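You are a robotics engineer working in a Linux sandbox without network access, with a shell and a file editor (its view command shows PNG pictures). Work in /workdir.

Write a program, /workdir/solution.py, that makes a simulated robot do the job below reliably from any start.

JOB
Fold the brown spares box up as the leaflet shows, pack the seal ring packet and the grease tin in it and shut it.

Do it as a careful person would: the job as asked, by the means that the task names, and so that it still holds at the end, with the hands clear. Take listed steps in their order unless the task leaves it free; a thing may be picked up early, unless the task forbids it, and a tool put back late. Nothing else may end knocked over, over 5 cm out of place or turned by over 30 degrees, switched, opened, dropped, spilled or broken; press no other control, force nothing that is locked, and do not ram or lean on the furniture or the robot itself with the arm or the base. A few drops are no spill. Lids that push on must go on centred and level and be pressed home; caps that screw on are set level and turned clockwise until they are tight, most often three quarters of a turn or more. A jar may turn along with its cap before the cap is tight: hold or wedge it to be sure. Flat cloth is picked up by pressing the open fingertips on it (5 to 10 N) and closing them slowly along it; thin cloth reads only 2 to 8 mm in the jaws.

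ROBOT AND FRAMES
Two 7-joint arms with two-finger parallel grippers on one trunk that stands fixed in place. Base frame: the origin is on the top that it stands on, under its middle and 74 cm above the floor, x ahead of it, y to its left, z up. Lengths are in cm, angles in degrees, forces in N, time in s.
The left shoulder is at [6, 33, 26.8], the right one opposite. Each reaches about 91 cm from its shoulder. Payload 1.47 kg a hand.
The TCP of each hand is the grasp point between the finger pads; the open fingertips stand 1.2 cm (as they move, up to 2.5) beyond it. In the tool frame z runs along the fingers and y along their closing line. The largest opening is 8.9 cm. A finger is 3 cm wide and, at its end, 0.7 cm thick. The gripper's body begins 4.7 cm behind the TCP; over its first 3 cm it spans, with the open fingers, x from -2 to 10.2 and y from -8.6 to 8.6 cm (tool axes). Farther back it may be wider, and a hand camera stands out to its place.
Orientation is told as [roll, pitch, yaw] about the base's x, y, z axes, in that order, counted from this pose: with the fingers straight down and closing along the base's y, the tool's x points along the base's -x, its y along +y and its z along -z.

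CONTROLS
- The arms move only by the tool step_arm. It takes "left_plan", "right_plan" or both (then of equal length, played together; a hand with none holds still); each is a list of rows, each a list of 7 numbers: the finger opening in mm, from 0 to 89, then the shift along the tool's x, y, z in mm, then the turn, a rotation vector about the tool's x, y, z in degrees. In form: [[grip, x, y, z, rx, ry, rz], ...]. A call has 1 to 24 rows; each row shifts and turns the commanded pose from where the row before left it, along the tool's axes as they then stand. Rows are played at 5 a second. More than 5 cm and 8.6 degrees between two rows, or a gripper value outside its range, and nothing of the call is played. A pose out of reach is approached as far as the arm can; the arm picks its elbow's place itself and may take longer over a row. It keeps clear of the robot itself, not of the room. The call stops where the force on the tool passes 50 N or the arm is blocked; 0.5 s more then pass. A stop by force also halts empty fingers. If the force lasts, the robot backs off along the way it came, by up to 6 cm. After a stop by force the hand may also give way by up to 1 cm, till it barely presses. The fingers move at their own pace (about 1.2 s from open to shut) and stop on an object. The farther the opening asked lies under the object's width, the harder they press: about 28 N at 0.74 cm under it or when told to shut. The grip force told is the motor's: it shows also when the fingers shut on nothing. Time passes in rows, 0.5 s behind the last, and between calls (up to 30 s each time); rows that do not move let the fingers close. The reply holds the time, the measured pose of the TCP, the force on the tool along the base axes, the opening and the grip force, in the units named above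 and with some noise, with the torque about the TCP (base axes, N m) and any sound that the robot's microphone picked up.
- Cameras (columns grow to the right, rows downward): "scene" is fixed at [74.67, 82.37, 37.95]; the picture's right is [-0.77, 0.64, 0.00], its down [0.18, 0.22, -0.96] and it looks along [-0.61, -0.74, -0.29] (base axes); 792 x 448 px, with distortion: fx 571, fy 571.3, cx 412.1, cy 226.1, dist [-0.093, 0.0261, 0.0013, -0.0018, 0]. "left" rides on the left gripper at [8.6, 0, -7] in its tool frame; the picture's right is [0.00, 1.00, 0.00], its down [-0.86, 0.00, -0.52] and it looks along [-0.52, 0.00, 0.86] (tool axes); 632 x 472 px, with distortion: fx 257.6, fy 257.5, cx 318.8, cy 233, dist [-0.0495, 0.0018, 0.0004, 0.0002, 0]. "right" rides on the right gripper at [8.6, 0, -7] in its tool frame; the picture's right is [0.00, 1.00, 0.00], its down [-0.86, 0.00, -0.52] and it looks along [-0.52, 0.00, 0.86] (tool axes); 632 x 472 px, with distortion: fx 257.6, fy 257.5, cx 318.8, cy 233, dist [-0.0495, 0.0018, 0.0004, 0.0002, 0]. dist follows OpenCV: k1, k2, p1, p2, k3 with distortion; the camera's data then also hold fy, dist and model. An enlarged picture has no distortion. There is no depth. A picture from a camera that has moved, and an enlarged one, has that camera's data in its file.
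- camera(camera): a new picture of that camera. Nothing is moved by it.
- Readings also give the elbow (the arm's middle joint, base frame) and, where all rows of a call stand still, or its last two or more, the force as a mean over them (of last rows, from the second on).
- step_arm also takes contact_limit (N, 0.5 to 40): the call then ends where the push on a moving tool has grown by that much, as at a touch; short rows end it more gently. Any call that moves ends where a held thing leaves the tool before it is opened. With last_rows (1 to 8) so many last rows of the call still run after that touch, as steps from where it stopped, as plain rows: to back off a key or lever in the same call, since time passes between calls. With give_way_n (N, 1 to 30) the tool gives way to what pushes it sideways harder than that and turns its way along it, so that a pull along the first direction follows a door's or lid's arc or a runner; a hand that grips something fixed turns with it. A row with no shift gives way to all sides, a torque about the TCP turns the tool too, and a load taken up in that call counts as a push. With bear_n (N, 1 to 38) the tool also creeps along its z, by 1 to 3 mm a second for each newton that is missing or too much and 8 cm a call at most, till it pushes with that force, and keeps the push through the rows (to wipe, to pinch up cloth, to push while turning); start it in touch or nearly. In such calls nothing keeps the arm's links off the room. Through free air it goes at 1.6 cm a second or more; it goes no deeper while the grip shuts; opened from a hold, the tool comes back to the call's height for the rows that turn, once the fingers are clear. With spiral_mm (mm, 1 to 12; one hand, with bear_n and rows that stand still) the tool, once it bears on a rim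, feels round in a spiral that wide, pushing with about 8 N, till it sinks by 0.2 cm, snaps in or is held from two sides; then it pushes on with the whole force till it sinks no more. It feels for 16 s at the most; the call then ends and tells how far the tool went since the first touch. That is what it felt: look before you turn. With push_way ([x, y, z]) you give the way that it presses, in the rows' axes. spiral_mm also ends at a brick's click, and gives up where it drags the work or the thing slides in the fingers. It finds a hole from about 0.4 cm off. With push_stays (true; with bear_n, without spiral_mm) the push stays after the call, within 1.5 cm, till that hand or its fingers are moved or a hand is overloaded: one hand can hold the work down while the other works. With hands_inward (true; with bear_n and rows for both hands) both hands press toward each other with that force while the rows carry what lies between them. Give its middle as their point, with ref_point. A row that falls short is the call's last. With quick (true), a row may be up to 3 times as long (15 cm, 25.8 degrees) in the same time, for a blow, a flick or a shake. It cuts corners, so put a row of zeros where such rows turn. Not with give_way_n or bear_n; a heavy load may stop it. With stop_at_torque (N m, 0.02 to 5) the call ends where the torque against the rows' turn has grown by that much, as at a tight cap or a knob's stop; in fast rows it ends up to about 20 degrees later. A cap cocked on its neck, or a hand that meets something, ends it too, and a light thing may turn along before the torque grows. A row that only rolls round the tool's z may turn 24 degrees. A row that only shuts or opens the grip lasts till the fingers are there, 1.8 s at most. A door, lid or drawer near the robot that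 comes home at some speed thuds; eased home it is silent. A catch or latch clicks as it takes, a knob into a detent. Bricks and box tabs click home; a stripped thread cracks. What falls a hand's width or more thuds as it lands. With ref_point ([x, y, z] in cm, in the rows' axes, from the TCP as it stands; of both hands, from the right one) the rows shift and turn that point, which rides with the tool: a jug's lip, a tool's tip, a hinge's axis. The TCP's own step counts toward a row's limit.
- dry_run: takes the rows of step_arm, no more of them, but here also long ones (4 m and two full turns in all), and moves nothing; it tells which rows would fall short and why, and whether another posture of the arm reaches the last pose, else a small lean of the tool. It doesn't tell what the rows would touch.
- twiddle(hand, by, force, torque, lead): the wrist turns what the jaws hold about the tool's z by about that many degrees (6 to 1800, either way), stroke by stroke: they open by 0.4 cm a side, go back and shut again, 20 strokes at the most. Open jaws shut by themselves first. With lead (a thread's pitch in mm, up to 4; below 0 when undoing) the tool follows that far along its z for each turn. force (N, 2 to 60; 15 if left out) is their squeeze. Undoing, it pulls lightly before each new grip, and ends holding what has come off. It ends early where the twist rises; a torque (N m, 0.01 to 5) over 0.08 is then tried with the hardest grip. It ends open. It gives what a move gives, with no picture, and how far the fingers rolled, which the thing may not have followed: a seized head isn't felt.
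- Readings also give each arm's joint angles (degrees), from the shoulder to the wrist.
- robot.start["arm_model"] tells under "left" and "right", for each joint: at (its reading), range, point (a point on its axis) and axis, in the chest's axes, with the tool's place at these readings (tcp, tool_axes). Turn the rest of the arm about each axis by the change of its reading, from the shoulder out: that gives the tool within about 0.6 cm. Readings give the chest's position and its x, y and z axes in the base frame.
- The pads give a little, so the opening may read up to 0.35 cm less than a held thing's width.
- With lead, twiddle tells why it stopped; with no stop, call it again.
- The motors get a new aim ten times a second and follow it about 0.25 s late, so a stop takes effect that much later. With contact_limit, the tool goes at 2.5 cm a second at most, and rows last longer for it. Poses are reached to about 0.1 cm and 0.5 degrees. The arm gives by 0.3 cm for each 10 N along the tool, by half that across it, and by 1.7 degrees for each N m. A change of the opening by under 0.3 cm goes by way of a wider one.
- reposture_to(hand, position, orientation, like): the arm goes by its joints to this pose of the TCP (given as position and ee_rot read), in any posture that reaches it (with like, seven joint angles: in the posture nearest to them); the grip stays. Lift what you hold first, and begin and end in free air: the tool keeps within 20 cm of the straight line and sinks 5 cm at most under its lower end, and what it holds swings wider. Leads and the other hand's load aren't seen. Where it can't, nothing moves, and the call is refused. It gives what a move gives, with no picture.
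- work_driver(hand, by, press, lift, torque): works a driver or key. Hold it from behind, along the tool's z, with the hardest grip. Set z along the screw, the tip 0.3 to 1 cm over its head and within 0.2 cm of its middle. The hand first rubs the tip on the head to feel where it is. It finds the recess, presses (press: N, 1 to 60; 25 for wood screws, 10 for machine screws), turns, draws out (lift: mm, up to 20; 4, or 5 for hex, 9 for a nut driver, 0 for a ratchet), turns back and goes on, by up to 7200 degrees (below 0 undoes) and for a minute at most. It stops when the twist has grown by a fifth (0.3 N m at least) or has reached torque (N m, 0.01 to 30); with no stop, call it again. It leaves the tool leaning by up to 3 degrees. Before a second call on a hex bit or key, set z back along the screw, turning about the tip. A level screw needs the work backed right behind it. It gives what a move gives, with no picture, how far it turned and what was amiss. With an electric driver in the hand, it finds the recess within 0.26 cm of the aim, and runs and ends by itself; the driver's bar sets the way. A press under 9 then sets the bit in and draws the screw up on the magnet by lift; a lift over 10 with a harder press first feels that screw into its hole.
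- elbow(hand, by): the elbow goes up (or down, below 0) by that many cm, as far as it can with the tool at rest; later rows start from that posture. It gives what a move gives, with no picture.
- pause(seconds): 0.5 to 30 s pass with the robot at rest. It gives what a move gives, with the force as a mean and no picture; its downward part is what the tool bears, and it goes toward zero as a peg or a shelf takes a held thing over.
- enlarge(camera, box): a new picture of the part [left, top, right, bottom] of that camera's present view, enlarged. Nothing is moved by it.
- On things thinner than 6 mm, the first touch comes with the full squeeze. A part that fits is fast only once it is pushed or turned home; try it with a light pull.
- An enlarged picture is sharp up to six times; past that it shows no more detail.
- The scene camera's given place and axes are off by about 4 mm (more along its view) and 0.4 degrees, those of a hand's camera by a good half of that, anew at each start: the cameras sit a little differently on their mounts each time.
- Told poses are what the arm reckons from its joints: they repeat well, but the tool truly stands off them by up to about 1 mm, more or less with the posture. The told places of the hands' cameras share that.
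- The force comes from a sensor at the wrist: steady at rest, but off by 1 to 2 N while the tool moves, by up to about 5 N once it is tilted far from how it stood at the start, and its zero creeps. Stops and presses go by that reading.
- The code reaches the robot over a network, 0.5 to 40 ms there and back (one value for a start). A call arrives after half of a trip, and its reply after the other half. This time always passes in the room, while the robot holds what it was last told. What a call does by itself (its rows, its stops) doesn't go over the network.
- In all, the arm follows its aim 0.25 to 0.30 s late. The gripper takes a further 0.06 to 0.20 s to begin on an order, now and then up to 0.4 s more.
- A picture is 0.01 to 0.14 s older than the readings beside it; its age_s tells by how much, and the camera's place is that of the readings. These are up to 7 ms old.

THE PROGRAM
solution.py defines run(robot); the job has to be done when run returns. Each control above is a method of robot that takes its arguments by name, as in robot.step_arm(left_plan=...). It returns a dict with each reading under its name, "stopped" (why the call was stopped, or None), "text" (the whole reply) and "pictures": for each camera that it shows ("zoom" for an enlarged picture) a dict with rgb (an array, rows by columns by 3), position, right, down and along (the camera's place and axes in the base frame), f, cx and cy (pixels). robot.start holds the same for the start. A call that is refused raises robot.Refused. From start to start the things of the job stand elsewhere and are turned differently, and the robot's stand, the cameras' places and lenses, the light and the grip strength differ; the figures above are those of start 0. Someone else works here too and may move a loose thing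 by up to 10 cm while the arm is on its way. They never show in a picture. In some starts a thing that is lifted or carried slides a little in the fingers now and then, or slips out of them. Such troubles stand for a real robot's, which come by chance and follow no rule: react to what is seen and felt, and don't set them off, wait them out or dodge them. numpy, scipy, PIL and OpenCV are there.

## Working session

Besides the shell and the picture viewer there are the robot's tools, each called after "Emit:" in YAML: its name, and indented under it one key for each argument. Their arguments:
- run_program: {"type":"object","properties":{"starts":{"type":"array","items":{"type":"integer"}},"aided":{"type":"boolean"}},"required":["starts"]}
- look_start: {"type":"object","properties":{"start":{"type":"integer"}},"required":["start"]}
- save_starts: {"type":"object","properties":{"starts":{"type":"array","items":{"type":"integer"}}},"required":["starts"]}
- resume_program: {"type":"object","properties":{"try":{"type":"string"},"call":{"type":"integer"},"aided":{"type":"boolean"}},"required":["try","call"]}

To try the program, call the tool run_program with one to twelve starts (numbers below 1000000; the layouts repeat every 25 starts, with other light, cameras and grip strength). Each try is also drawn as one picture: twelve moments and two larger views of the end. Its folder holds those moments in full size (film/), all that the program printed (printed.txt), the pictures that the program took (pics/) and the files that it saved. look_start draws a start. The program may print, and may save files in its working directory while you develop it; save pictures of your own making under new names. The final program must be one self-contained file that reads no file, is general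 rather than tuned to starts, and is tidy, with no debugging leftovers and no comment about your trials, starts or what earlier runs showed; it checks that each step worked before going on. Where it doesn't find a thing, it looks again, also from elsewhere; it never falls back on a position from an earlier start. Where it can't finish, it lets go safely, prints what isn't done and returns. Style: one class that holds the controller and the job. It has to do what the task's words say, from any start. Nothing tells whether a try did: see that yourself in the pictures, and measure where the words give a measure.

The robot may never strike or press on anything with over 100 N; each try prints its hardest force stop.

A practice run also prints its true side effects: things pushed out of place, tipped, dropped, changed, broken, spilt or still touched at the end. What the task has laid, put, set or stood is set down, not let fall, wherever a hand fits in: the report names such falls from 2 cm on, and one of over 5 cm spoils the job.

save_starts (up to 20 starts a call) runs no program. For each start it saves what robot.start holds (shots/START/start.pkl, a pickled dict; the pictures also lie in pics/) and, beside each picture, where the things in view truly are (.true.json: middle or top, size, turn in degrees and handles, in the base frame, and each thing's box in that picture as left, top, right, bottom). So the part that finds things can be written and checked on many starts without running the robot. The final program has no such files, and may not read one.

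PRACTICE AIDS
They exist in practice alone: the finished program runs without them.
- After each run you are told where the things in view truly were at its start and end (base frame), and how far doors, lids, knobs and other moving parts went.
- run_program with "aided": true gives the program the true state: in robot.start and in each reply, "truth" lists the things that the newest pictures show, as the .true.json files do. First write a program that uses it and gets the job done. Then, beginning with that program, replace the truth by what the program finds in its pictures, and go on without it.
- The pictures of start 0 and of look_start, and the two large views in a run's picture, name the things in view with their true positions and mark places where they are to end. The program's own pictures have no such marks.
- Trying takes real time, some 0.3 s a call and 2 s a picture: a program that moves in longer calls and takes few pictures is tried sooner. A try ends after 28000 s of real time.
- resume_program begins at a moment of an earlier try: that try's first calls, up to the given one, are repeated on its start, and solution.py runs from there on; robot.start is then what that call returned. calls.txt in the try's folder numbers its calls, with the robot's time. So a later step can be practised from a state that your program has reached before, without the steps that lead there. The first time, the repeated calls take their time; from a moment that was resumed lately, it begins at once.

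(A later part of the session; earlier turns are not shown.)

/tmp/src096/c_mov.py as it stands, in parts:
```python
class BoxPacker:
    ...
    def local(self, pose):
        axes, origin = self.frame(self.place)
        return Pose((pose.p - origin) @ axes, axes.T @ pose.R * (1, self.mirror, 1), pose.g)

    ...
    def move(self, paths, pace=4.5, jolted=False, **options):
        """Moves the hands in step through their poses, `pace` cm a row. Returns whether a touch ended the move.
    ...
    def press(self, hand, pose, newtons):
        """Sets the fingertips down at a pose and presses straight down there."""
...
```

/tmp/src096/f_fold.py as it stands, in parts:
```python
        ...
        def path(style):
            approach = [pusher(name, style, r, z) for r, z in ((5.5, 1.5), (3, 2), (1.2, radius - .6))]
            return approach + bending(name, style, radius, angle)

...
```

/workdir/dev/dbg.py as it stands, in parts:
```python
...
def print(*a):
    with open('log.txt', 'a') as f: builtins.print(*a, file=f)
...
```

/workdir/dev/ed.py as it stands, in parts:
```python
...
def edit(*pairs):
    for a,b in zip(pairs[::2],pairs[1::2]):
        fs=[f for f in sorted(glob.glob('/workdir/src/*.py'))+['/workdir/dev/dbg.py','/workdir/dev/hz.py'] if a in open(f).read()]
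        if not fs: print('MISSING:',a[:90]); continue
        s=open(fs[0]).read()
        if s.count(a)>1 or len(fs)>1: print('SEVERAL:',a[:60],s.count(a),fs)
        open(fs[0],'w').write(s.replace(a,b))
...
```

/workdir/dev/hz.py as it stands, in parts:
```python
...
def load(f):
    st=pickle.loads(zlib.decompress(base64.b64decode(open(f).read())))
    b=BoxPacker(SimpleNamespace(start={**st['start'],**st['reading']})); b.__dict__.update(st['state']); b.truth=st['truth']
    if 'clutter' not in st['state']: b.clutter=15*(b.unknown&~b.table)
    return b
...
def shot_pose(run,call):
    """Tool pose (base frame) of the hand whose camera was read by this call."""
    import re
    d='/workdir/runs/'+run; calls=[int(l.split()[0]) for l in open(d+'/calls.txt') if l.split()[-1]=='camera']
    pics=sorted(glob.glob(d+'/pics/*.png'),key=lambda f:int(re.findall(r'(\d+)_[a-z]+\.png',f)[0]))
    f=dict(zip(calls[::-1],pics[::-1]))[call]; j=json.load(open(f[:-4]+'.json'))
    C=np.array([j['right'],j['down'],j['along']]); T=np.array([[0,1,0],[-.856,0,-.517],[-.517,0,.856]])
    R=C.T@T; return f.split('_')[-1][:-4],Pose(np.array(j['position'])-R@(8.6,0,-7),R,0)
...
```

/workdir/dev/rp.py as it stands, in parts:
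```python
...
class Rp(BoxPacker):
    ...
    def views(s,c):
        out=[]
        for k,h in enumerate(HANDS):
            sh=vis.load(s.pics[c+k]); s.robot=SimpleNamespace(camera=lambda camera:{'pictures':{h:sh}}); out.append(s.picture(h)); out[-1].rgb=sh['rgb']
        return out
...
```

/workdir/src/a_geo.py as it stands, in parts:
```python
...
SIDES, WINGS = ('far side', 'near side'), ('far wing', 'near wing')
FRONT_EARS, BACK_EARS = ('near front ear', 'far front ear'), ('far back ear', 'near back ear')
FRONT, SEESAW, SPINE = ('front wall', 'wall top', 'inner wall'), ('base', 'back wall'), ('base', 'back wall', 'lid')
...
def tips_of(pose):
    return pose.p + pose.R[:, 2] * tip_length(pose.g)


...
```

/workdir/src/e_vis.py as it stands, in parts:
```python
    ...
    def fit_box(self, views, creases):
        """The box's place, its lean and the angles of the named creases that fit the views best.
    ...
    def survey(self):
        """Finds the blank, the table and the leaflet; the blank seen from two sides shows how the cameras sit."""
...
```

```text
truly, at the start (base frame, cm): brown spares box middle [21.0, -11.8, 0.2], turned -174.0 degrees; seal ring packet middle [3.9, 12.1, 0.9], turned 53.0 degrees; brown spares box inside top [21.0, -11.9, 0.3], turned -174.0 degrees; grease tin middle [15.0, 18.3, 0.9], turned -152.0 degrees; leaflet middle [47.5, -8.3, 13.3], turned -89.0 degrees; marker pen middle [45.0, 34.0, 0.9], turned -70.0 degrees; brown spares box left side middle [32.8, -10.6, 0.2], turned to 0.0 degrees (shut 90.0, open 0.0); brown spares box left back ear middle [34.0, -22.8, 0.2], turned to 0.0 degrees (shut 90.0, open 0.0); brown spares box left front ear middle [31.5, 1.6, 0.2], turned to -0.0 degrees (shut 90.0, open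 0.0); brown spares box inner wall middle [19.2, 6.4, 0.2], turned to -0.0 degrees (shut 90.0, open 0.0); brown spares box left lid wing middle [34.3, -35.0, 0.2], turned to 0.0 degrees (shut 90.0, open 0.0); brown spares box wall top middle [19.5, 3.5, 0.2], turned to -0.0 degrees (shut 90.0, open 0.0); brown spares box back wall middle [22.3, -24.0, 0.2], turned to -0.0 degrees (shut 90.0, open 0.0); brown spares box front wall middle [19.8, 0.5, 0.2], turned to -0.0 degrees (shut 90.0, open 0.0); brown spares box lid middle [23.5, -35.8, 0.2], turned to 0.0 degrees (shut 90.0, open 0.0); brown spares box right side middle [9.3, -13.0, 0.2], turned to 0.0 degrees (shut 90.0, open 0.0)
truly, at the end (base frame, cm): brown spares box middle [27.7, 6.2, 0.2], turned -179.0 degrees; brown spares box inside top [27.7, 6.0, 0.3], turned -179.0 degrees; leaflet middle [47.7, -8.3, 13.3], turned -89.0 degrees; brown spares box wall top middle [27.6, 15.5, 5.5], turned to 80.8 degrees (shut 90.0, open 0.0); brown spares box lid middle [27.7, 5.5, 5.1], turned to 94.1 degrees (shut 90.0, open 0.0); brown spares box left front ear middle [33.8, 15.6, 2.8], turned to 89.6 degrees (shut 90.0, open 0.0); brown spares box inner wall middle [27.6, 15.2, 3.0], turned to 98.4 degrees (shut 90.0, open 0.0); brown spares box front wall middle [27.6, 15.9, 2.8], turned to 89.5 degrees (shut 90.0, open 0.0); brown spares box lid flap middle [27.6, 14.7, 2.6], turned to 85.8 degrees (shut 90.0, open 0.0); brown spares box left lid wing middle [36.2, 5.9, 3.0], turned to 94.9 degrees (shut 90.0, open 0.0); brown spares box left side middle [36.9, 6.3, 2.8], turned to 89.7 degrees (shut 90.0, open 0.0); brown spares box right lid wing middle [19.0, 5.7, 3.0], turned to 89.8 degrees (shut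 90.0, open 0.0); brown spares box right side middle [18.6, 6.1, 2.8], turned to 89.9 degrees (shut 90.0, open 0.0); brown spares box back wall middle [27.8, -3.6, 2.8], turned to 88.0 degrees (shut 90.0, open 0.0); marker pen middle [45.0, 34.0, 0.9], turned -70.0 degrees
truly, parts that move: brown spares box left side turns from 90 (shut) to 0 (open) degrees: 0 at the start, 0 to 145.6 on the way, 89.7 at the end; brown spares box left back ear turns from 90 (shut) to 0 (open) degrees: 0 at the start, -25.9 to 165 on the way, 91.8 at the end; brown spares box left front ear turns from 90 (shut) to 0 (open) degrees: -0 at the start, -25.9 to 146.1 on the way, 89.6 at the end; brown spares box inner wall turns from 90 (shut) to 0 (open) degrees: -0 at the start, -0 to 108.6 on the way, 98.4 at the end; brown spares box left lid wing turns from 90 (shut) to 0 (open) degrees: 0 at the start, 0 to 161.2 on the way, 94.9 at the end; brown spares box wall top turns from 90 (shut) to 0 (open) degrees: -0 at the start, -0 to 97.1 on the way, 80.8 at the end; brown spares box back wall turns from 90 (shut) to 0 (open) degrees: -0 at the start, -2.1 to 90.6 on the way, 88 at the end; brown spares box front wall turns from 90 (shut) to 0 (open) degrees: -0 at the start, -0 to 90.5 on the way, 89.5 at the end
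Trying to pack the seal ring packet: stopped in row 2 (left hand): the held thing left the tool; the commanded pose is now the measured one.
The box is folded, packed and shut.

start 214: the program ran to its end; ended at 1331 s after 788 calls; force stops 0; side effects: none; picture: runs/101_start214/film.png
truly, at the start (base frame, cm): brown spares box middle [19.7, 12.4, 0.2], turned -8.0 degrees; seal ring packet middle [22.8, -27.3, 0.9], turned -96.0 degrees; brown spares box inside top [19.7, 12.5, 0.3], turned -8.0 degrees; grease tin middle [15.0, -13.9, 0.9], turned -146.0 degrees; brown spares box right side middle [31.4, 10.7, 0.2], turned to -0.0 degrees (shut 90.0, open 0.0); brown spares box right front ear middle [29.6, -1.4, 0.2], turned to -0.0 degrees (shut 90.0, open 0.0); brown spares box right back ear middle [33.1, 22.8, 0.2], turned to 0.0 degrees (shut 90.0, open 0.0); brown spares box front wall middle [17.9, 0.2, 0.2], turned to -0.0 degrees (shut 90.0, open 0.0); brown spares box wall top middle [17.5, -2.8, 0.2], turned to -0.0 degrees (shut 90.0, open 0.0); brown spares box inner wall middle [17.0, -5.7, 0.2], turned to -0.0 degrees (shut 90.0, open 0.0); brown spares box back wall middle [21.4, 24.6, 0.2], turned to -0.0 degrees (shut 90.0, open 0.0); brown spares box right lid wing middle [33.9, 35.0, 0.2], turned to 0.0 degrees (shut 90.0, open 0.0); brown spares box left side middle [8.0, 14.1, 0.2], turned to 0.0 degrees (shut 90.0, open 0.0); brown spares box left front ear middle [6.2, 2.0, 0.2], turned to -0.0 degrees (shut 90.0, open 0.0); brown spares box lid middle [23.1, 36.3, 0.2], turned to 0.0 degrees (shut 90.0, open 0.0)
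truly, at the end (base frame, cm): brown spares box inside top [25.8, -6.3, 0.3], turned -17.0 degrees; brown spares box wall top middle [23.1, -15.4, 5.5], turned to 81.2 degrees (shut 90.0, open 0.0); brown spares box lid middle [26.0, -5.8, 5.1], turned to 94.0 degrees (shut 90.0, open 0.0); brown spares box inner wall middle [23.2, -15.1, 2.9], turned to 97.9 degrees (shut 90.0, open 0.0); brown spares box front wall middle [23.0, -15.8, 2.8], turned to 89.5 degrees (shut 90.0, open 0.0); brown spares box lid flap middle [23.3, -14.7, 2.6], turned to 85.9 degrees (shut 90.0, open 0.0); brown spares box right lid wing middle [34.2, -8.6, 3.0], turned to 89.9 degrees (shut 90.0, open 0.0); brown spares box right side middle [34.5, -9.1, 2.8], turned to 89.9 degrees (shut 90.0, open 0.0); brown spares box left lid wing middle [17.7, -3.7, 3.0], turned to 93.9 degrees (shut 90.0, open 0.0); brown spares box back wall middle [28.6, 2.9, 2.8], turned to 88.1 degrees (shut 90.0, open 0.0); brown spares box left side middle [17.0, -3.9, 2.8], turned to 89.7 degrees (shut 90.0, open 0.0)
truly, parts that move: brown spares box right side turns from 90 (shut) to 0 (open) degrees: -0 at the start, -0 to 144.5 on the way, 89.9 at the end; brown spares box right front ear turns from 90 (shut) to 0 (open) degrees: -0 at the start, -22.8 to 147.2 on the way, 89.6 at the end; brown spares box right back ear turns from 90 (shut) to 0 (open) degrees: 0 at the start, -22.8 to 165 on the way, 92.6 at the end; brown spares box front wall turns from 90 (shut) to 0 (open) degrees: -0 at the start, -0 to 90.5 on the way, 89.5 at the end; brown spares box wall top turns from 90 (shut) to 0 (open) degrees: -0 at the start, -0.1 to 97.2 on the way, 81.2 at the end; brown spares box inner wall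 turns from 90 (shut) to 0 (open) degrees: -0 at the start, -0 to 109.1 on the way, 97.9 at the end; brown spares box back wall turns from 90 (shut) to 0 (open) degrees: -0 at the start, -2.4 to 90.6 on the way, 88.1 at the end; brown spares box right lid wing turns from 90 (shut) to 0 (open) degrees: 0 at the start, 0 to 160.7 on the way, 89.9 at the end
The box is folded, packed and shut.

start 218: the program ran to its end; ended at 1522 s after 868 calls; force stops 0; side effects: none; picture: runs/101_start218/film.png
truly, at the start (base frame, cm): brown spares box middle [15.2, -12.4, 0.2], turned -177.0 degrees; seal ring packet middle [2.4, 15.1, 0.9], turned -104.0 degrees; brown spares box inside top [15.2, -12.5, 0.3], turned -177.0 degrees; grease tin middle [14.4, 15.6, 0.9], turned -158.0 degrees; leaflet middle [44.1, -8.8, 13.3], turned -102.0 degrees; marker pen middle [45.0, 34.0, 0.9], turned -70.0 degrees; brown spares box left back ear middle [27.6, -24.0, 0.2], turned to 0.0 degrees (shut 90.0, open 0.0); brown spares box left lid wing middle [27.2, -36.3, 0.2], turned to 0.0 degrees (shut 90.0, open 0.0); brown spares box left front ear middle [26.4, 0.4, 0.2], turned to -0.0 degrees (shut 90.0, open 0.0); brown spares box left side middle [27.0, -11.8, 0.2], turned to 0.0 degrees (shut 90.0, open 0.0); brown spares box back wall middle [15.8, -24.7, 0.2], turned to -0.0 degrees (shut 90.0, open 0.0); brown spares box lid middle [16.4, -36.5, 0.2], turned to 0.0 degrees (shut 90.0, open 0.0); brown spares box inner wall middle [14.3, 5.9, 0.2], turned to -0.0 degrees (shut 90.0, open 0.0); brown spares box wall top middle [14.4, 2.9, 0.2], turned to -0.0 degrees (shut 90.0, open 0.0); brown spares box front wall middle [14.6, -0.1,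 0.2], turned to -0.0 degrees (shut 90.0, open 0.0); brown spares box lid flap middle [16.9, -47.8, 0.2], turned to 0.0 degrees (shut 90.0, open 0.0)
truly, at the end (base frame, cm): brown spares box inside top [24.6, 9.1, 0.3], turned -167.0 degrees; brown spares box wall top middle [22.5, 18.3, 5.5], turned to 81.2 degrees (shut 90.0, open 0.0); brown spares box lid middle [24.7, 8.6, 5.1], turned to 93.7 degrees (shut 90.0, open 0.0); brown spares box right lid wing middle [16.3, 7.0, 3.0], turned to 93.9 degrees (shut 90.0, open 0.0); brown spares box right side middle [15.6, 7.2, 2.8], turned to 89.7 degrees (shut 90.0, open 0.0); leaflet middle [43.9, -9.5, 13.3], turned -102.0 degrees; brown spares box inner wall middle [22.6, 18.0, 2.9], turned to 98.0 degrees (shut 90.0, open 0.0); brown spares box front wall middle [22.5, 18.7, 2.8], turned to 89.5 degrees (shut 90.0, open 0.0); brown spares box lid flap middle [22.7, 17.5, 2.6], turned to 86.2 degrees (shut 90.0, open 0.0); brown spares box back wall middle [26.7, -0.3, 2.8], turned to 88.3 degrees (shut 90.0, open 0.0); brown spares box left lid wing middle [33.2, 10.8, 3.0], turned to 89.8 degrees (shut 90.0, open 0.0); brown spares box left side middle [33.5, 11.2, 2.8], turned to 89.7 degrees (shut 90.0, open 0.0)
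truly, parts that move: brown spares box left back ear turns from 90 (shut) to 0 (open) degrees: 0 at the start, -27.7 to 163.3 on the way, 92.4 at the end; brown spares box left lid wing turns from 90 (shut) to 0 (open) degrees: 0 at the start, 0 to 162.1 on the way, 89.8 at the end; brown spares box left front ear turns from 90 (shut) to 0 (open) degrees: -0 at the start, -27.7 to 152.5 on the way, 89.6 at the end; brown spares box left side turns from 90 (shut) to 0 (open) degrees: 0 at the start, 0 to 146.2 on the way, 89.7 at the end; brown spares box back wall turns from 90 (shut) to 0 (open) degrees: -0 at the start, -2 to 90.6 on the way, 88.3 at the end; brown spares box lid turns from 90 (shut) to 0 (open) degrees: 0 at the start, -2.7 to 93.7 on the way, 93.7 at the end; brown spares box inner wall turns from 90 (shut) to 0 (open) degrees: -0 at the start, -0 to 109 on the way, 98 at the end; brown spares box wall top turns from 90 (shut) to 0 (open) degrees: -0 at the start, -0 to 96.8 on the way, 81.2 at the end
The box is folded, packed and shut.

start 224: the program ran to its end; ended at 1615 s after 929 calls; force stops 0; side effects: none; picture: runs/101_start224/film.png
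truly, at the start (base frame, cm): brown spares box middle [7.6, 16.8, 0.2], turned -180.0 degrees; seal ring packet middle [-0.6, 46.9, 0.9], turned -115.0 degrees; brown spares box inside top [7.6, 16.6, 0.3], turned -180.0 degrees; grease tin middle [22.8, 45.8, 0.9], turned -28.0 degrees; leaflet middle [36.7, 5.4, 13.3], turned -90.0 degrees; brown spares box left back ear middle [19.4, 4.5, 0.2], turned to 0.0 degrees (shut 90.0, open 0.0); brown spares box left side middle [19.4, 16.8, 0.2], turned to 0.0 degrees (shut 90.0, open 0.0); brown spares box left lid wing middle [18.4, -7.7, 0.2], turned to 0.0 degrees (shut 90.0, open 0.0); brown spares box left front ear middle [19.4, 29.0, 0.2], turned to -0.0 degrees (shut 90.0, open 0.0)
truly, at the end (base frame, cm): brown spares box inside top [16.4, 6.2, 0.3], turned -177.0 degrees; brown spares box wall top middle [16.0, 15.7, 5.5], turned to 81.7 degrees (shut 90.0, open 0.0); brown spares box lid middle [16.4, 5.6, 5.1], turned to 94.3 degrees (shut 90.0, open 0.0); brown spares box inner wall middle [16.0, 15.3, 2.9], turned to 97.5 degrees (shut 90.0, open 0.0); brown spares box front wall middle [15.9, 16.0, 2.8], turned to 89.5 degrees (shut 90.0, open 0.0); brown spares box lid flap middle [16.0, 14.8, 2.6], turned to 85.5 degrees (shut 90.0, open 0.0); brown spares box right lid wing middle [7.9, 5.5, 3.0], turned to 93.6 degrees (shut 90.0, open 0.0); brown spares box right side middle [7.3, 5.9, 2.8], turned to 89.9 degrees (shut 90.0, open 0.0); brown spares box left front ear middle [22.2, 16.0, 2.8], turned to 89.6 degrees (shut 90.0, open 0.0); brown spares box back wall middle [16.9, -3.4, 2.8], turned to 87.8 degrees (shut 90.0, open 0.0); brown spares box left lid wing middle [25.1, 6.3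, 3.0], turned to 89.8 degrees (shut 90.0, open 0.0); brown spares box left side middle [25.6, 6.8, 2.8], turned to 89.7 degrees (shut 90.0, open 0.0); leaflet middle [36.9, 5.5, 13.3], turned -90.0 degrees; ring binder middle [42.0, -49.0, 15.9], turned -90.0 degrees
truly, parts that move: brown spares box left back ear turns from 90 (shut) to 0 (open) degrees: 0 at the start, -27.9 to 163.6 on the way, 89.7 at the end; brown spares box left side turns from 90 (shut) to 0 (open) degrees: 0 at the start, 0 to 146.4 on the way, 89.7 at the end; brown spares box left lid wing turns from 90 (shut) to 0 (open) degrees: 0 at the start, -0.1 to 161.9 on the way, 89.8 at the end; brown spares box left front ear turns from 90 (shut) to 0 (open) degrees: -0 at the start, -27.9 to 155.4 on the way, 89.6 at the end; brown spares box front wall turns from 90 (shut) to 0 (open) degrees: -0 at the start, -0 to 90.5 on the way, 89.5 at the end; brown spares box lid flap turns from 90 (shut) to 0 (open) degrees: 0 at the start, 0 to 128.9 on the way, 85.5 at the end; brown spares box lid turns from 90 (shut) to 0 (open) degrees: 0 at the start, -2.8 to 94.3 on the way, 94.3 at the end; brown spares box wall top turns from 90 (shut) to 0 (open) degrees: -0 at the start, -0 to 97.2 on the way, 81.7 at the end
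The box is folded, packed and shut.

start 233: the program ran to its end; ended at 1145 s after 673 calls; force stops 0; side effects: none; picture: runs/101_start233/film.png
truly, at the start (base frame, cm): brown spares box middle [17.2, 16.4, 0.2], turned 7.0 degrees; seal ring packet middle [10.9, -20.2, 0.9], turned -171.0 degrees; brown spares box inside top [17.1, 16.6, 0.3], turned 7.0 degrees; grease tin middle [3.7, -10.4, 0.9], turned 94.0 degrees; brown spares box right back ear middle [27.3, 30.0, 0.2], turned to 0.0 degrees (shut 90.0, open 0.0); brown spares box right side middle [28.9, 17.9, 0.2], turned to 0.0 degrees (shut 90.0, open 0.0); brown spares box right front ear middle [30.4, 5.7, 0.2], turned to -0.0 degrees (shut 90.0, open 0.0); brown spares box right lid wing middle [24.8, 42.0, 0.2], turned to 0.0 degrees (shut 90.0, open 0.0); brown spares box back wall middle [15.6, 28.6, 0.2], turned to -0.0 degrees (shut 90.0, open 0.0); brown spares box inner wall middle [19.5, -1.7, 0.2], turned to -0.0 degrees (shut 90.0, open 0.0); brown spares box wall top middle [19.1, 1.2, 0.2], turned to -0.0 degrees (shut 90.0, open 0.0); brown spares box front wall middle [18.7, 4.2, 0.2], turned to -0.0 degrees (shut 90.0, open 0.0); brown spares box lid middle [14.1, 40.3, 0.2], turned to 0.0 degrees (shut 90.0, open 0.0)
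truly, at the end (base frame, cm): brown spares box inside top [25.5, -3.1, 0.3], turned -7.0 degrees; brown spares box wall top middle [24.4, -12.6, 5.5], turned to 82.2 degrees (shut 90.0, open 0.0); brown spares box lid middle [25.5, -2.6, 5.1], turned to 94.1 degrees (shut 90.0, open 0.0); brown spares box inner wall middle [24.4, -12.2, 2.9], turned to 97.0 degrees (shut 90.0, open 0.0); brown spares box front wall middle [24.3, -12.9, 2.8], turned to 89.5 degrees (shut 90.0, open 0.0); brown spares box lid flap middle [24.5, -11.7, 2.6], turned to 85.7 degrees (shut 90.0, open 0.0); brown spares box left lid wing middle [17.0, -1.9, 3.0], turned to 94.2 degrees (shut 90.0, open 0.0); brown spares box left side middle [16.3, -2.2, 2.8], turned to 89.7 degrees (shut 90.0, open 0.0); brown spares box right front ear middle [30.6, -13.3, 2.8], turned to 89.6 degrees (shut 90.0, open 0.0); brown spares box back wall middle [26.6, 6.4, 2.8], turned to 87.9 degrees (shut 90.0, open 0.0); brown spares box right lid wing middle [34.1, -3.8, 3.0], turned to 90.2 degrees (shut 90.0, open 0.0); brown spares box right side middle [34.6, -4.3, 2.8], turned to 89.7 degrees (shut 90.0, open 0.0)
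truly, parts that move: brown spares box right back ear turns from 90 (shut) to 0 (open) degrees: 0 at the start, -25.7 to 159.5 on the way, 91.2 at the end; brown spares box right side turns from 90 (shut) to 0 (open) degrees: 0 at the start, 0 to 145.6 on the way, 89.7 at the end; brown spares box right front ear turns from 90 (shut) to 0 (open) degrees: -0 at the start, -25.7 to 152 on the way, 89.6 at the end; brown spares box right lid wing turns from 90 (shut) to 0 (open) degrees: 0 at the start, 0 to 161.9 on the way, 90.2 at the end; brown spares box back wall turns from 90 (shut) to 0 (open) degrees: -0 at the start, -0.2 to 90.6 on the way, 87.9 at the end; brown spares box inner wall turns from 90 (shut) to 0 (open) degrees: -0 at the start, -0 to 108.9 on the way, 97 at the end; brown spares box wall top turns from 90 (shut) to 0 (open) degrees: -0 at the start, -0.2 to 97.1 on the way, 82.2 at the end; brown spares box front wall turns from 90 (shut) to 0 (open) degrees: -0 at the start, -0 to 90.6 on the way, 89.5 at the end
The box is folded, packed and shut.

start 265: the program ran to its end; ended at 1310 s after 683 calls; force stops 0; side effects: none; picture: runs/101_start265/film.png
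truly, at the start (base frame, cm): brown spares box middle [11.2, -15.7, 0.2], turned 2.0 degrees; seal ring packet middle [18.9, -43.7, 0.9], turned 54.0 degrees; brown spares box inside top [11.2, -15.5, 0.3], turned 2.0 degrees; grease tin middle [7.6, -53.0, 0.9], turned 102.0 degrees; brown spares box right back ear middle [22.5, -3.0, 0.2], turned to 0.0 degrees (shut 90.0, open 0.0); brown spares box right side middle [23.0, -15.2, 0.2], turned to 0.0 degrees (shut 90.0, open 0.0); brown spares box right lid wing middle [21.0, 9.2, 0.2], turned to 0.0 degrees (shut 90.0, open 0.0); brown spares box right front ear middle [23.5, -27.5, 0.2], turned to -0.0 degrees (shut 90.0, open 0.0); brown spares box back wall middle [10.7, -3.4, 0.2], turned to -0.0 degrees (shut 90.0, open 0.0); brown spares box lid middle [10.2, 8.4, 0.2], turned to 0.0 degrees (shut 90.0, open 0.0)
truly, at the end (base frame, cm): brown spares box inside top [21.2, -6.4, 0.3], turned 3.0 degrees; brown spares box wall top middle [21.6, -15.9, 5.5], turned to 80.8 degrees (shut 90.0, open 0.0); brown spares box lid middle [21.1, -5.9, 5.1], turned to 93.7 degrees (shut 90.0, open 0.0); brown spares box left lid wing middle [12.6, -6.6, 3.0], turned to 94.0 degrees (shut 90.0, open 0.0); brown spares box left side middle [12.0, -7.0, 2.8], turned to 89.8 degrees (shut 90.0, open 0.0); brown spares box inner wall middle [21.6, -15.5, 3.0], turned to 98.3 degrees (shut 90.0, open 0.0); brown spares box front wall middle [21.6, -16.3, 2.8], turned to 89.5 degrees (shut 90.0, open 0.0); brown spares box lid flap middle [21.6, -15.1, 2.6], turned to 86.3 degrees (shut 90.0, open 0.0); brown spares box back wall middle [20.7, 3.1, 2.8], turned to 88.3 degrees (shut 90.0, open 0.0); brown spares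 box right lid wing middle [29.9, -5.8, 3.0], turned to 90.0 degrees (shut 90.0, open 0.0); brown spares box right side middle [30.3, -6.2, 2.8], turned to 89.7 degrees (shut 90.0, open 0.0); leaflet middle [-26.3, -20.4, 13.3], turned 87.0 degrees
truly, parts that move: brown spares box right back ear turns from 90 (shut) to 0 (open) degrees: 0 at the start, -21.2 to 168.3 on the way, 94.3 at the end; brown spares box right side turns from 90 (shut) to 0 (open) degrees: 0 at the start, 0 to 143.9 on the way, 89.7 at the end; brown spares box right lid wing turns from 90 (shut) to 0 (open) degrees: 0 at the start, 0 to 162.9 on the way, 90 at the end; brown spares box right front ear turns from 90 (shut) to 0 (open) degrees: -0 at the start, -21.2 to 147.4 on the way, 89.6 at the end; brown spares box back wall turns from 90 (shut) to 0 (open) degrees: -0 at the start, -2.4 to 90.6 on the way, 88.3 at the end; brown spares box lid turns from 90 (shut) to 0 (open) degrees: 0 at the start, -2.8 to 93.7 on the way, 93.7 at the end; brown spares box lid flap turns from 90 (shut) to 0 (open) degrees: 0 at the start, 0 to 127.6 on the way, 86.3 at the end; brown spares box front wall turns from 90 (shut) to 0 (open) degrees: -0 at the start, -0 to 90.5 on the way, 89.5 at the end
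The box is folded, packed and shut.
```

```bash
cd /workdir && cp -r src /tmp/src101 && cp solution.py /tmp/final101.py; awk '{printf "%s%s ", $1, substr($4,1,1)}' runs/101_start203/calls.txt | tr ' ' '\n' | sed -n '330,643p' | grep -v s | tr '\n' ' '; echo; grep -n "def roll_front" -A75 src/f_fold.py; sed -n 1,13p src/f_fold.py
```

```text
331r 332r 333r 334r 335c 336c 338c 339c 342p 346p 350r 351r 352r 353r 354c 355c 357r 358r 359c 360c 362c 363c 370r 371r 372c 373c 375r 376r 377r 378r 379c 380c 382c 383c 395p 401r 402r 403r 404r 405c 406c 408r 409r 410c 411c 413c 414c 435p 439r 440r 441r 442r 443r 444r 445r 446c 447c 449r 450r 451c 452c 454c 455c 458p 479r 480r 481c 482c 484r 485r 486r 487r 488c 489c 491c 492c 510p 514r 515r 516c 517c 519r 520r 521c 522c 524c 525c 545p 549r 550r 551r 552r 553c 554c 556r 557r 558r 559r 560r 561r 562c 563c 565c 566c 586p 590r 591r 592r 593r 594c 595c 597r 598r 599r 600r 601r 602r 603r 604r 605r 606r 607c 608c 610c 611c 631p 635r 636r 637r 638r 639r 640r 641r 642c 643c 
123:    def roll_front(self):
124-        """Raises the front wall, rolls it over the ears and pinches the inner wall down against it."""
125-        def over(style):
126-            arc = [(a, np.interp(a, (120, 150), (2.3, 1.9)), 1) for a in range(90, 171, 10)] + [(163, 2.5, 1), (180, 4.3, 0)]
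127-            return [pusher('front wall', (style[0] * aside, *style[1:]), r * cos(a), RIM + r * sin(a))
128-                    for a, r, aside in arc]
129-
130-        if 'wall top' in self.creased:
131-            return (yield from self.catch_front())
132-        ways = []
133-        for lean, along, yaw, spun in product((0, 15), (5, -5), (0, 180), (0, 180)):
134-            style, jaws = (along, yaw, lean), partial(astride_front, (spun, lean))
135-            path = [pusher('front wall', style, 12.2, .15), *over(style)[-2:],
136-                    jaws(-4, 5.6, 0), jaws(2, 5.6, 60), jaws(-.5, .7, 0)]
137-            ways.append(Way((style, jaws), path, 2 * np.sign(along)))
138-        grasps = [Way(None, [*poses, tool(np.array([0, 18, CARD]), heading(poses[0].R[:, 0]))], 2 * np.sign(poses[0].p[0]))
139-                  for poses in self.pinches(SIDES, (4, 6, 2), (0, 15))]
140-        part, holder = yield [ways, [grasp for grasp in grasps if self.over_table(grasp.path[-1])]]
141-        hand, (style, jaws), (beside, _, on_lid) = part.hand, part.style, holder.path
142-        if self.angle['front wall'] < 15:
143-            self.raise_end('front wall', 11.2, part, holder)
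144-            path = over(style)[:-2]
145-        else:
146-            self.pinch(holder)
147-            edge = (4, 2.5), (.15, 4.1), (.1, 5.9), (-.6, 6.1), (-1.9, 5.9)
148-            path = [pusher('front wall', (0, *style[1:]), r, z) for r, z in edge]
149-        self.angle.update(zip(FRONT, (50, 45, 15)))
150-        self.move({hand: path}, 1)
151-        self.nudge({hand: -Z}, 25, 30, 1)
152-        self.wait(3)
153-        self.creased.add('wall top')
154-        self.move({hand: over(style)[-2:]}, 1)
155-        self.grip(holder.hand, beside.g)
156-        self.move({holder.hand: [beside, shifted(beside, 6 * Z), shifted(on_lid, 7 * Z), shifted(on_lid, Z)]}, 2)
157-        self.press(holder.hand, on_lid, 15)
158-        self.move({hand: [jaws(opening / 10 - 4, 5.6, opening) for opening in range(0, 61, 6)]})
159-        self.tuck_front(hand, jaws, (1.7, 4.2, 55), (1.1, 3.7, 47))
160-
161-    def catch_front(self):
162-        """Takes a front wall that has sprung back half rolled between the open fingers, and rolls it on."""
163-        stages = (5.7, 1.4, 89, 45), (.1, 4, 89, 45), (.1, 4, 64, 45), (.1, 4.1, 54, 30), (.1, 4.1, 47, 15), (-.5, .7, 0)
164-        styles = [partial(astride_front, style) for style in product((0, 180), (0, 15, -15))]
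165-        part, holder = yield [[Way(jaws, [jaws(*stage) for stage in stages]) for jaws in styles], self.holders(20, *FRONT)]
166-        self.press(holder.hand, holder.path[0], 15)
167-        self.move({part.hand: part.path[:1]}, .6)
168-        self.tuck_front(part.hand, part.style, *stages[1:-1], (.3, 3.8, 42))
169-
170-    def tuck_front(self, hand, jaws, *first):
171-        """Bends the inner wall down with the inner finger, while the outer one keeps the front wall up."""
172-        self.clicks = 0
173-        for stage in *first, (.5, 3.2, 39), (.1, 2, 35), (.5, .7, 35), (0, .7, 20), (-.5, .7, 0):
174-            self.move({hand: [jaws(*stage)]}, .4)
175-            if self.force(hand)[2] > 20:
176-                raise RuntimeError('an ear is in the way')
177-        self.double_up(hand)
178-
179-    def double_up(self, hand):
180-        """Pinches the rolled wall flat. Its tabs drag on the base, so that may take several goes."""
181-        for _ in range(9):
182-            if self.grip(hand, 0) < 11:
183-                break
184-            self.grip(hand, self.measured(hand).g + 4)
185-        if not 5 < self.grip(hand, 0) < 15:
186-            raise RuntimeError('the front wall is not doubled up')
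187-        self.wait(2)
188-        self.angle.update(dict.fromkeys(SIDES + FRONT + FRONT_EARS, 90))
189-
190-    def lock_front(self):
191-        """Presses on the doubled wall till both its tabs have clicked into the base."""
192-        ways = [Way(None, [tool(np.array([0, -9.2, z]), yaw, opening=34) for z in (1, 7)]
193-                    + [tool(np.array([u, -9.2, 6.5]), yaw) for u in (0, -4, 4)]) for yaw in (0, 180)]
194-        part, _ = yield [ways, self.idle()]
195-        hand, (astride, above, *tops) = part.hand, part.path
196-        self.double_up(hand)
197-        self.grip(hand, astride.g)
198-        self.move({hand: [above]}, 2)
    # ---- Folding ----
    # Each action first yields the ways in which its two roles can be played. It is resumed with the parts chosen, once
    # the hands stand just above their first poses.

    def holders(self, middle, *creases):
        """The role of pressing the box down near a point of its middle line, while these creases are folded."""
        spots = ((0, 3, 0, 10), (0, 5, 0, 10), (0, 0, 0, 0), (0, 3, 15, 10), (2, 3, 25, 0), (0, 0, 15, 10), (0, 3, 0, 20),
                 (1, 5, 20, 22), (-2, 4, -10, 10))
        poses = [standing(tool(np.array([u, middle + e * v, CARD]), yaw, (lean_u, e * lean_v)))
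                 for u, v, lean_u, lean_v in spots for e in (1, -1) for yaw in (e * 90, 0 if u >= 0 else 180)]
        ways = [Way(None, [pose]) for pose in poses if self.over_table(pose)]
        return self.off_card(ways, 1, creases) if creases else ways
```

```bash
cd /workdir && dev/pc 101_start203 5 320 372 373 405 406 413 414 446 447 454 455 481 482 491 492 516 517 524 525 553 554; sed -n '383,447p' runs/101_start203/calls.txt | awk '{printf "%s:%s%s ", $1,$2, substr($4,1,1)}'; grep -n "def astride_front" -A12 src/a_geo.py; sed -n 198,212p src/f_fold.py
```

```text
383:631.4c 384:632.9s 385:634.2s 386:635.1s 387:636.3s 388:637.0s 389:641.1s 390:643.7s 391:644.6s 392:645.5s 393:646.3s 394:647.0s 395:650.5p 396:652.6s 397:654.4s 398:655.8s 399:656.5s 400:658.5s 401:660.6r 402:661.3r 403:664.2r 404:666.5r 405:666.5c 406:666.6c 407:670.2s 408:673.6r 409:675.4r 410:675.4c 411:675.5c 412:679.0s 413:679.1c 414:679.1c 415:680.3s 416:681.2s 417:682.0s 418:682.7s 419:683.4s 420:684.4s 421:688.1s 422:690.0s 423:691.2s 424:692.1s 425:693.9s 426:695.4s 427:697.0s 428:698.3s 429:699.5s 430:700.4s 431:701.7s 432:702.6s 433:703.3s 434:704.1s 435:706.6p 436:707.9s 437:709.5s 438:711.5s 439:713.9r 440:715.4r 441:716.4r 442:718.7r 443:723.0r 444:724.2r 445:726.3r 446:726.4c 447:726.4c 201:def astride_front(style, outside, z, opening, tilt=0):
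202-    """Open fingers astride the front wall, the outer one so far outside it and at that height; style: (yaw, lean)."""
203-    tips = (0, -9.8 - outside, z) + opening / 20 * (cos(tilt) * Y + sin(tilt) * Z)
204-    return standing(tool(tips, style[0], (style[1], -tilt), opening))
205-
206-
207-def at_ridge(style, angle, below=0, outside=0):
208-    """Shut fingers at the ridge between the lid and its flap, with the lid swung up by an angle."""
209-    return pusher('back wall', style, 23.7 * cos(angle) + .15 + outside, max(.1, 23.7 * sin(angle) - below))
210-
211-
212-def between(a, b, count):
213-    twist = Rotation.from_matrix(a.R.T @ b.R).as_rotvec(degrees=True)
        self.move({hand: [above]}, 2)
        self.grip(hand, 0)
        for top in filter(self.over_table, tops):
            self.move({hand: [top, shifted(top, Z * -.6)]}, .5)
            self.nudge({hand: -Z}, 15, 30, 1.2)
            self.move({hand: [top]}, .5)
            if self.clicks >= 2:
                break
        self.locked = self.clicks > 0

    def swing(self, hand, poses, newtons):
        """Swings the tray or the lid round the back crease, by friction: the fingers keep pushing toward the crease."""
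        depth, path = 0, []
        for pose in poses:
            inward = (BACK_CREASE - pose.p) * (0, 1, 1)
```

View /tmp/a.png

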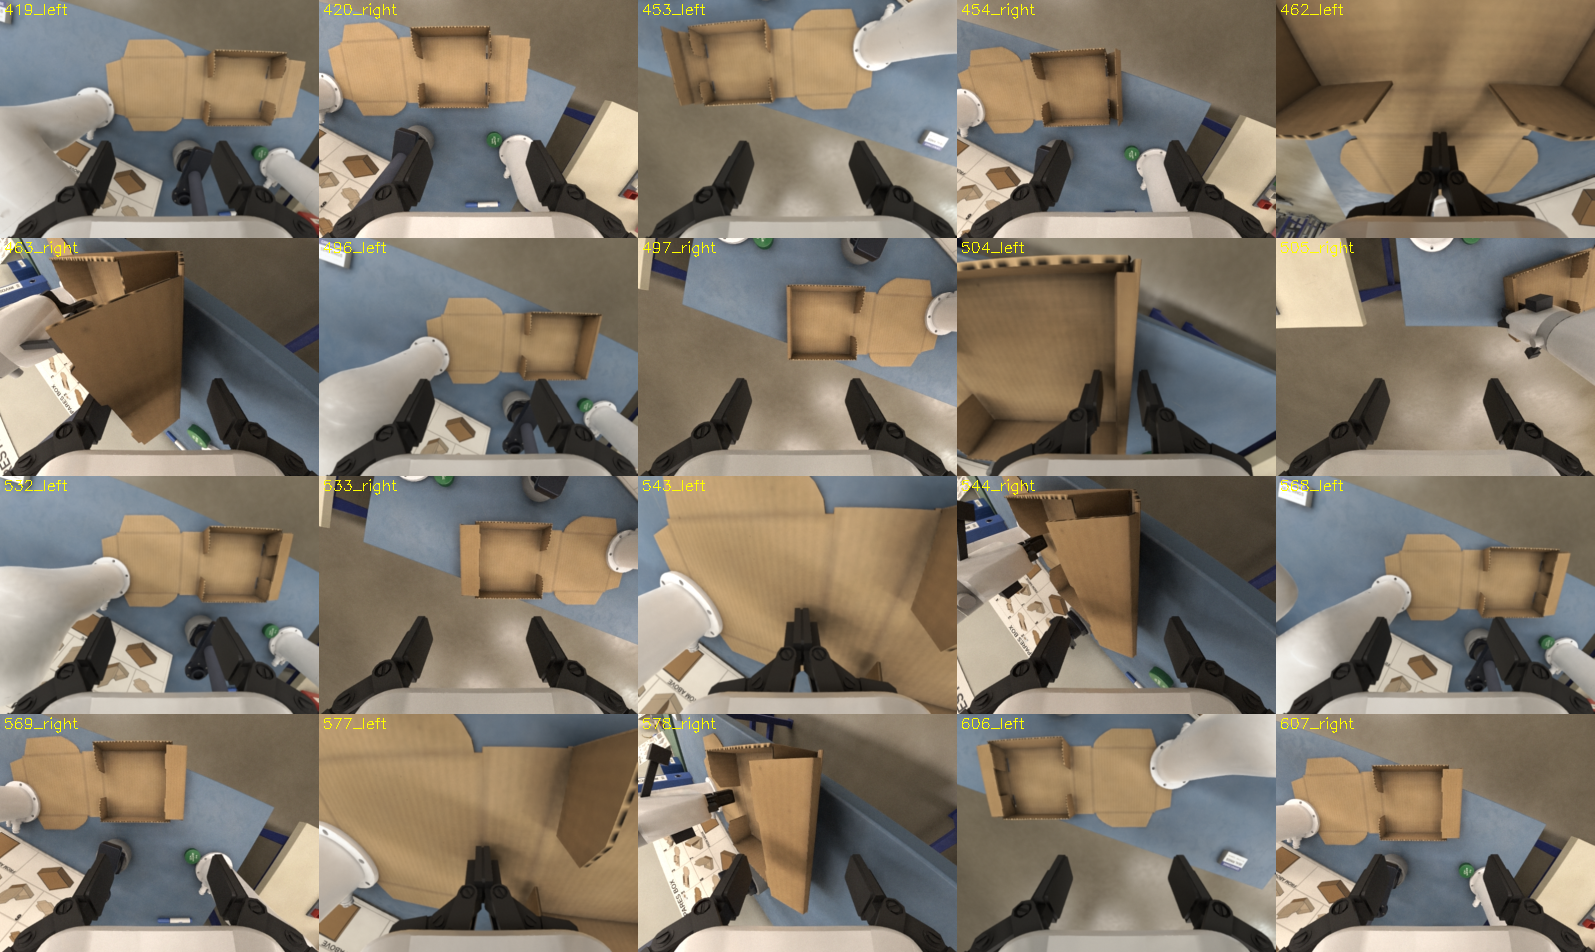

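```bash
cd /workdir && grep -n "'wall top'" src/*.py | cut -c1-120; grep -n "def pusher" -A12 src/a_geo.py; grep -n "def raise_end" -A22 src/f_fold.py; python3 - <<'E'
exec(open('dev/ed.py').read())
edit('''        self.press(holder.hand, holder.path[0], 15)
        self.move({part.hand: part.path[:1]}, .6)
''','''        self.creased.discard('wall top')  # should it spring back once more, its crease has to be set anew
        self.press(holder.hand, holder.path[0], 15)
        self.move({part.hand: part.path[:1]}, .6)
''')
E
bash dev/mk final; cat > /tmp/t7.py <<'E'
import sys,base64,zlib; sys.path.insert(0,'/workdir/dev')
from rp import *
b=Rp('101_start203'); b.survey()
b.place=np.array([23.4,-1.,20]); b.angle.update({n:88. for n in SIDES+FRONT_EARS+BACK_EARS})
p,a=b.fit_box(b.views(372),SIDES+FRONT[:1]); print(p,a['front wall'])
b.angle.update(zip(FRONT,(50,45,15)))
b.place,b.angle=b.fit_box(b.views(405),FRONT+SIDES); print(b.place,[b.angle[n] for n in FRONT])
for c in 382,383: p=shot_pose('101_start203',c)[1]; p=b.local(p._replace(g=0)); print(tips_of(p),p.R[:,2],p.R[:,0])
b.creased=set(SIDES+FRONT_EARS+BACK_EARS+('wall top',)); b.squared=True; b.items['seal ring packet']=np.array([25.2,66,89.])
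KEEP='slipped squared white mount place mirror angle creased locked clicks items packed leaflet leaflet_home table clutter bare'.split()
st=pickle.load(open('/workdir/shots/0/start.pkl','rb')) if not glob.glob('/workdir/shots/203/start.pkl') else pickle.load(open('/workdir/shots/203/start.pkl','rb'))
st={k:v for k,v in st.items() if k not in('pictures','truth')}
open('/tmp/s406.st','wb').write(base64.b64encode(zlib.compress(pickle.dumps(dict(n=406,start=st,reading=st,truth={},state={k:getattr(b,k) for k in KEEP})))))
E
```

```text
src/a_geo.py:77:              'wall top': Panel('front wall', -Y, 14.95, band(-14.95, -15.65, 9.28, 8.85)),
src/a_geo.py:78:              'inner wall': Panel('wall top', -Y, 15.65, band(-15.65, -20.8, 8.85, 8.53)),
src/a_geo.py:102:FRONT, SEESAW, SPINE = ('front wall', 'wall top', 'inner wall'), ('base', 'back wall'), ('base', 'back 
src/f_fold.py:130:        if 'wall top' in self.creased:
src/f_fold.py:153:        self.creased.add('wall top')
183:def pusher(name, style, r, z, inward=0):
184-    """Shut fingers whose narrow side faces a panel's crease from `r` outside it; style: (place along it, yaw, lean)."""
185-    (along, yaw, lean), out = style, PANELS[name].out
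186-    across = abs(np.cross(out, Z))
187-    tips = out * (PANELS[name].hinge + r) + across * along + Z * z
188-    return tool(tips, heading(out) + yaw, across * lean - out * inward, leading=-out)
189-
190-
191:def pusher_styles(name):
192-    places = (26, 28.5, 23.5) if name in WINGS else (0, 4, -4, 7.5, -7.5)
193-    return [(along, yaw, lean) for lean in (0, 15, -15) for along in places for yaw in (0, 180)]
194-
195-
196-def bending(name, style, radius, angle):
197-    """The poses in which a corner of the fingertips bends an upright panel on to `angle`."""
198-    return [pusher(name, style, radius * cos(a) - .15 * sin(a), radius * sin(a) + .15) for a in np.linspace(90, angle, 7)]
199-
200-
201-def astride_front(style, outside, z, opening, tilt=0):
202-    """Open fingers astride the front wall, the outer one so far outside it and at that height; style: (yaw, lean)."""
203-    tips = (0, -9.8 - outside, z) + opening / 20 * (cos(tilt) * Y + sin(tilt) * Z)
111:    def raise_end(self, name, width, part, holder):
112-        """Turns up an end of the blank: one hand lifts the box a little, and lowers it as the other pushes on the edge."""
113-        self.pinch(holder)
114-        grasp = self.here(holder.hand)
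115-        self.move({holder.hand: [shifted(grasp, 2 * Z)], part.hand: part.path[:1]}, 1)
116-        self.move({part.hand: [pusher(name, part.style[0], width, .15)]}, .4)
117-        if self.nudge({part.hand: -PANELS[name].out}, 5.5, 9, 1.6) > 1.5:
118-            raise RuntimeError('the edge of the card was not felt')
119-        arc = [pusher(name, part.style[0], width * cos(a) - np.interp(a, (30, 90), (.6, 0)),
120-                      width * sin(a) + np.interp(a, (0, 25), (.2, -1.4))) for a in range(5, 91, 5)]
121-        self.move({part.hand: arc, holder.hand: [shifted(grasp, z * Z) for z in np.linspace(1.6, 0, 5)]})
122-
123-    def roll_front(self):
124-        """Raises the front wall, rolls it over the ears and pinches the inner wall down against it."""
125-        def over(style):
126-            arc = [(a, np.interp(a, (120, 150), (2.3, 1.9)), 1) for a in range(90, 171, 10)] + [(163, 2.5, 1), (180, 4.3, 0)]
127-            return [pusher('front wall', (style[0] * aside, *style[1:]), r * cos(a), RIM + r * sin(a))
128-                    for a, r, aside in arc]
129-
130-        if 'wall top' in self.creased:
131-            return (yield from self.catch_front())
132-        ways = []
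133-        for lean, along, yaw, spun in product((0, 15), (5, -5), (0, 180), (0, 180)):
```

Emit:
save_starts:
  starts: [203]

```text
shots/203: start.pkl, pics/000_scene.true.json, pics/000_right.true.json, pics/000_left.true.json
```

```bash
cd /workdir && python3 /tmp/t7.py && bash dev/mk "fold the back wall up" /tmp/s406.st
```

```text
[24.6 -6.  18.1] 0.0
[22.9 -1.1 20.6] [np.float64(49.0), np.float64(31.0), np.float64(24.0)]
[ 9.3 -3.5  1.9] [-0.  -0.3 -1. ] [ 0.   1.  -0.3]
[  3.8 -28.7   0.8] [-0. -0. -1.] [-0. -1.  0.]
```

Emit:
resume_program:
  try: "101_start203"
  call: 406
  aided: true

```text
start 203: the program ran to its end; ended at 797 s after 100 calls; force stops 0; side effects: none; picture: runs/103_start203/film.png
truly, at the start (base frame, cm): brown spares box middle [17.4, 13.3, 0.2], turned -10.0 degrees; seal ring packet middle [20.2, -15.1, 0.9], turned -133.0 degrees; brown spares box inside top [17.4, 13.5, 0.3], turned -10.0 degrees; grease tin middle [8.2, -23.6, 0.9], turned 26.0 degrees; brown spares box right side middle [29.0, 11.2, 0.2], turned to 0.0 degrees (shut 90.0, open 0.0); brown spares box right front ear middle [26.8, -0.8, 0.2], turned to -0.0 degrees (shut 90.0, open 0.0); brown spares box right back ear middle [31.2, 23.3, 0.2], turned to 0.0 degrees (shut 90.0, open 0.0); brown spares box front wall middle [15.2, 1.2, 0.2], turned to -0.0 degrees (shut 90.0, open 0.0); brown spares box wall top middle [14.6, -1.7, 0.2], turned to -0.0 degrees (shut 90.0, open 0.0); brown spares box inner wall middle [14.1, -4.6, 0.2], turned to -0.0 degrees (shut 90.0, open 0.0); brown spares box back wall middle [19.6, 25.5, 0.2], turned to -0.0 degrees (shut 90.0, open 0.0); brown spares box right lid wing middle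 [32.4, 35.5, 0.2], turned to 0.0 degrees (shut 90.0, open 0.0)
truly, at the end (base frame, cm): brown spares box middle [22.9, -0.8, 0.2], turned 20.0 degrees; seal ring packet middle [25.2, 66.0, 0.9], turned -91.0 degrees; brown spares box inside top [22.8, -0.6, 0.3], turned 20.0 degrees; grease tin middle [8.2, -23.6, 0.9], turned 26.0 degrees; brown spares box wall top middle [26.1, -9.6, 5.5], turned to 80.5 degrees (shut 90.0, open 0.0); brown spares box inner wall middle [26.0, -9.2, 3.0], turned to 98.6 degrees (shut 90.0, open 0.0); brown spares box front wall middle [26.2, -9.9, 2.8], turned to 89.5 degrees (shut 90.0, open 0.0); brown spares box left side middle [14.2, -3.9, 2.8], turned to 88.8 degrees (shut 90.0, open 0.0); brown spares box right front ear middle [32.0, -7.4, 2.9], turned to 89.6 degrees (shut 90.0, open 0.0); brown spares box lid middle [14.6, 21.9, 0.2], turned to 0.0 degrees (shut 90.0, open 0.0); brown spares box right back ear middle [25.7, 9.9, 2.9], turned to 95.0 degrees (shut 90.0, open 0.0); brown spares box left back ear middle [13.8, 5.7, 2.9], turned to 92.9 degrees (shut 90.0, open 0.0); brown spares box right side middle [31.5, 2.4, 2.8], turned to 88.8 degrees (shut 90.0, open 0.0); brown spares box back wall middle [18.7, 10.8, 0.2], turned to -0.0 degrees (shut 90.0, open 0.0); brown spares box right lid wing middle [24.6, 25.9, 0.2], turned to 0.3 degrees (shut 90.0, open 0.0); brown spares box left lid wing middle [4.4, 18.5, 0.2], turned to 0.4 degrees (shut 90.0, open 0.0)
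truly, parts that move: brown spares box right side turns from 90 (shut) to 0 (open) degrees: 0 at the start, 0 to 144.4 on the way, 88.8 at the end; brown spares box right front ear turns from 90 (shut) to 0 (open) degrees: -0 at the start, -22.6 to 149.6 on the way, 89.6 at the end; brown spares box right back ear turns from 90 (shut) to 0 (open) degrees: 0 at the start, -22.6 to 166.5 on the way, 95 at the end; brown spares box front wall turns from 90 (shut) to 0 (open) degrees: -0 at the start, -0 to 90.5 on the way, 89.5 at the end; brown spares box wall top turns from 90 (shut) to 0 (open) degrees: -0 at the start, -0 to 80.6 on the way, 80.5 at the end; brown spares box inner wall turns from 90 (shut) to 0 (open) degrees: -0 at the start, -0 to 109.8 on the way, 98.6 at the end; brown spares box back wall turns from 90 (shut) to 0 (open) degrees: -0 at the start, -2.3 to 1.2 on the way, -0 at the end; brown spares box right lid wing turns from 90 (shut) to 0 (open) degrees: 0 at the start, 0 to 0.3 on the way, 0.3 at the end
```

```bash
cd /workdir; cut -c1-130 runs/102_start203/log.txt | head -150
```

```text
cut: runs/102_start203/log.txt: No such file or directory
```

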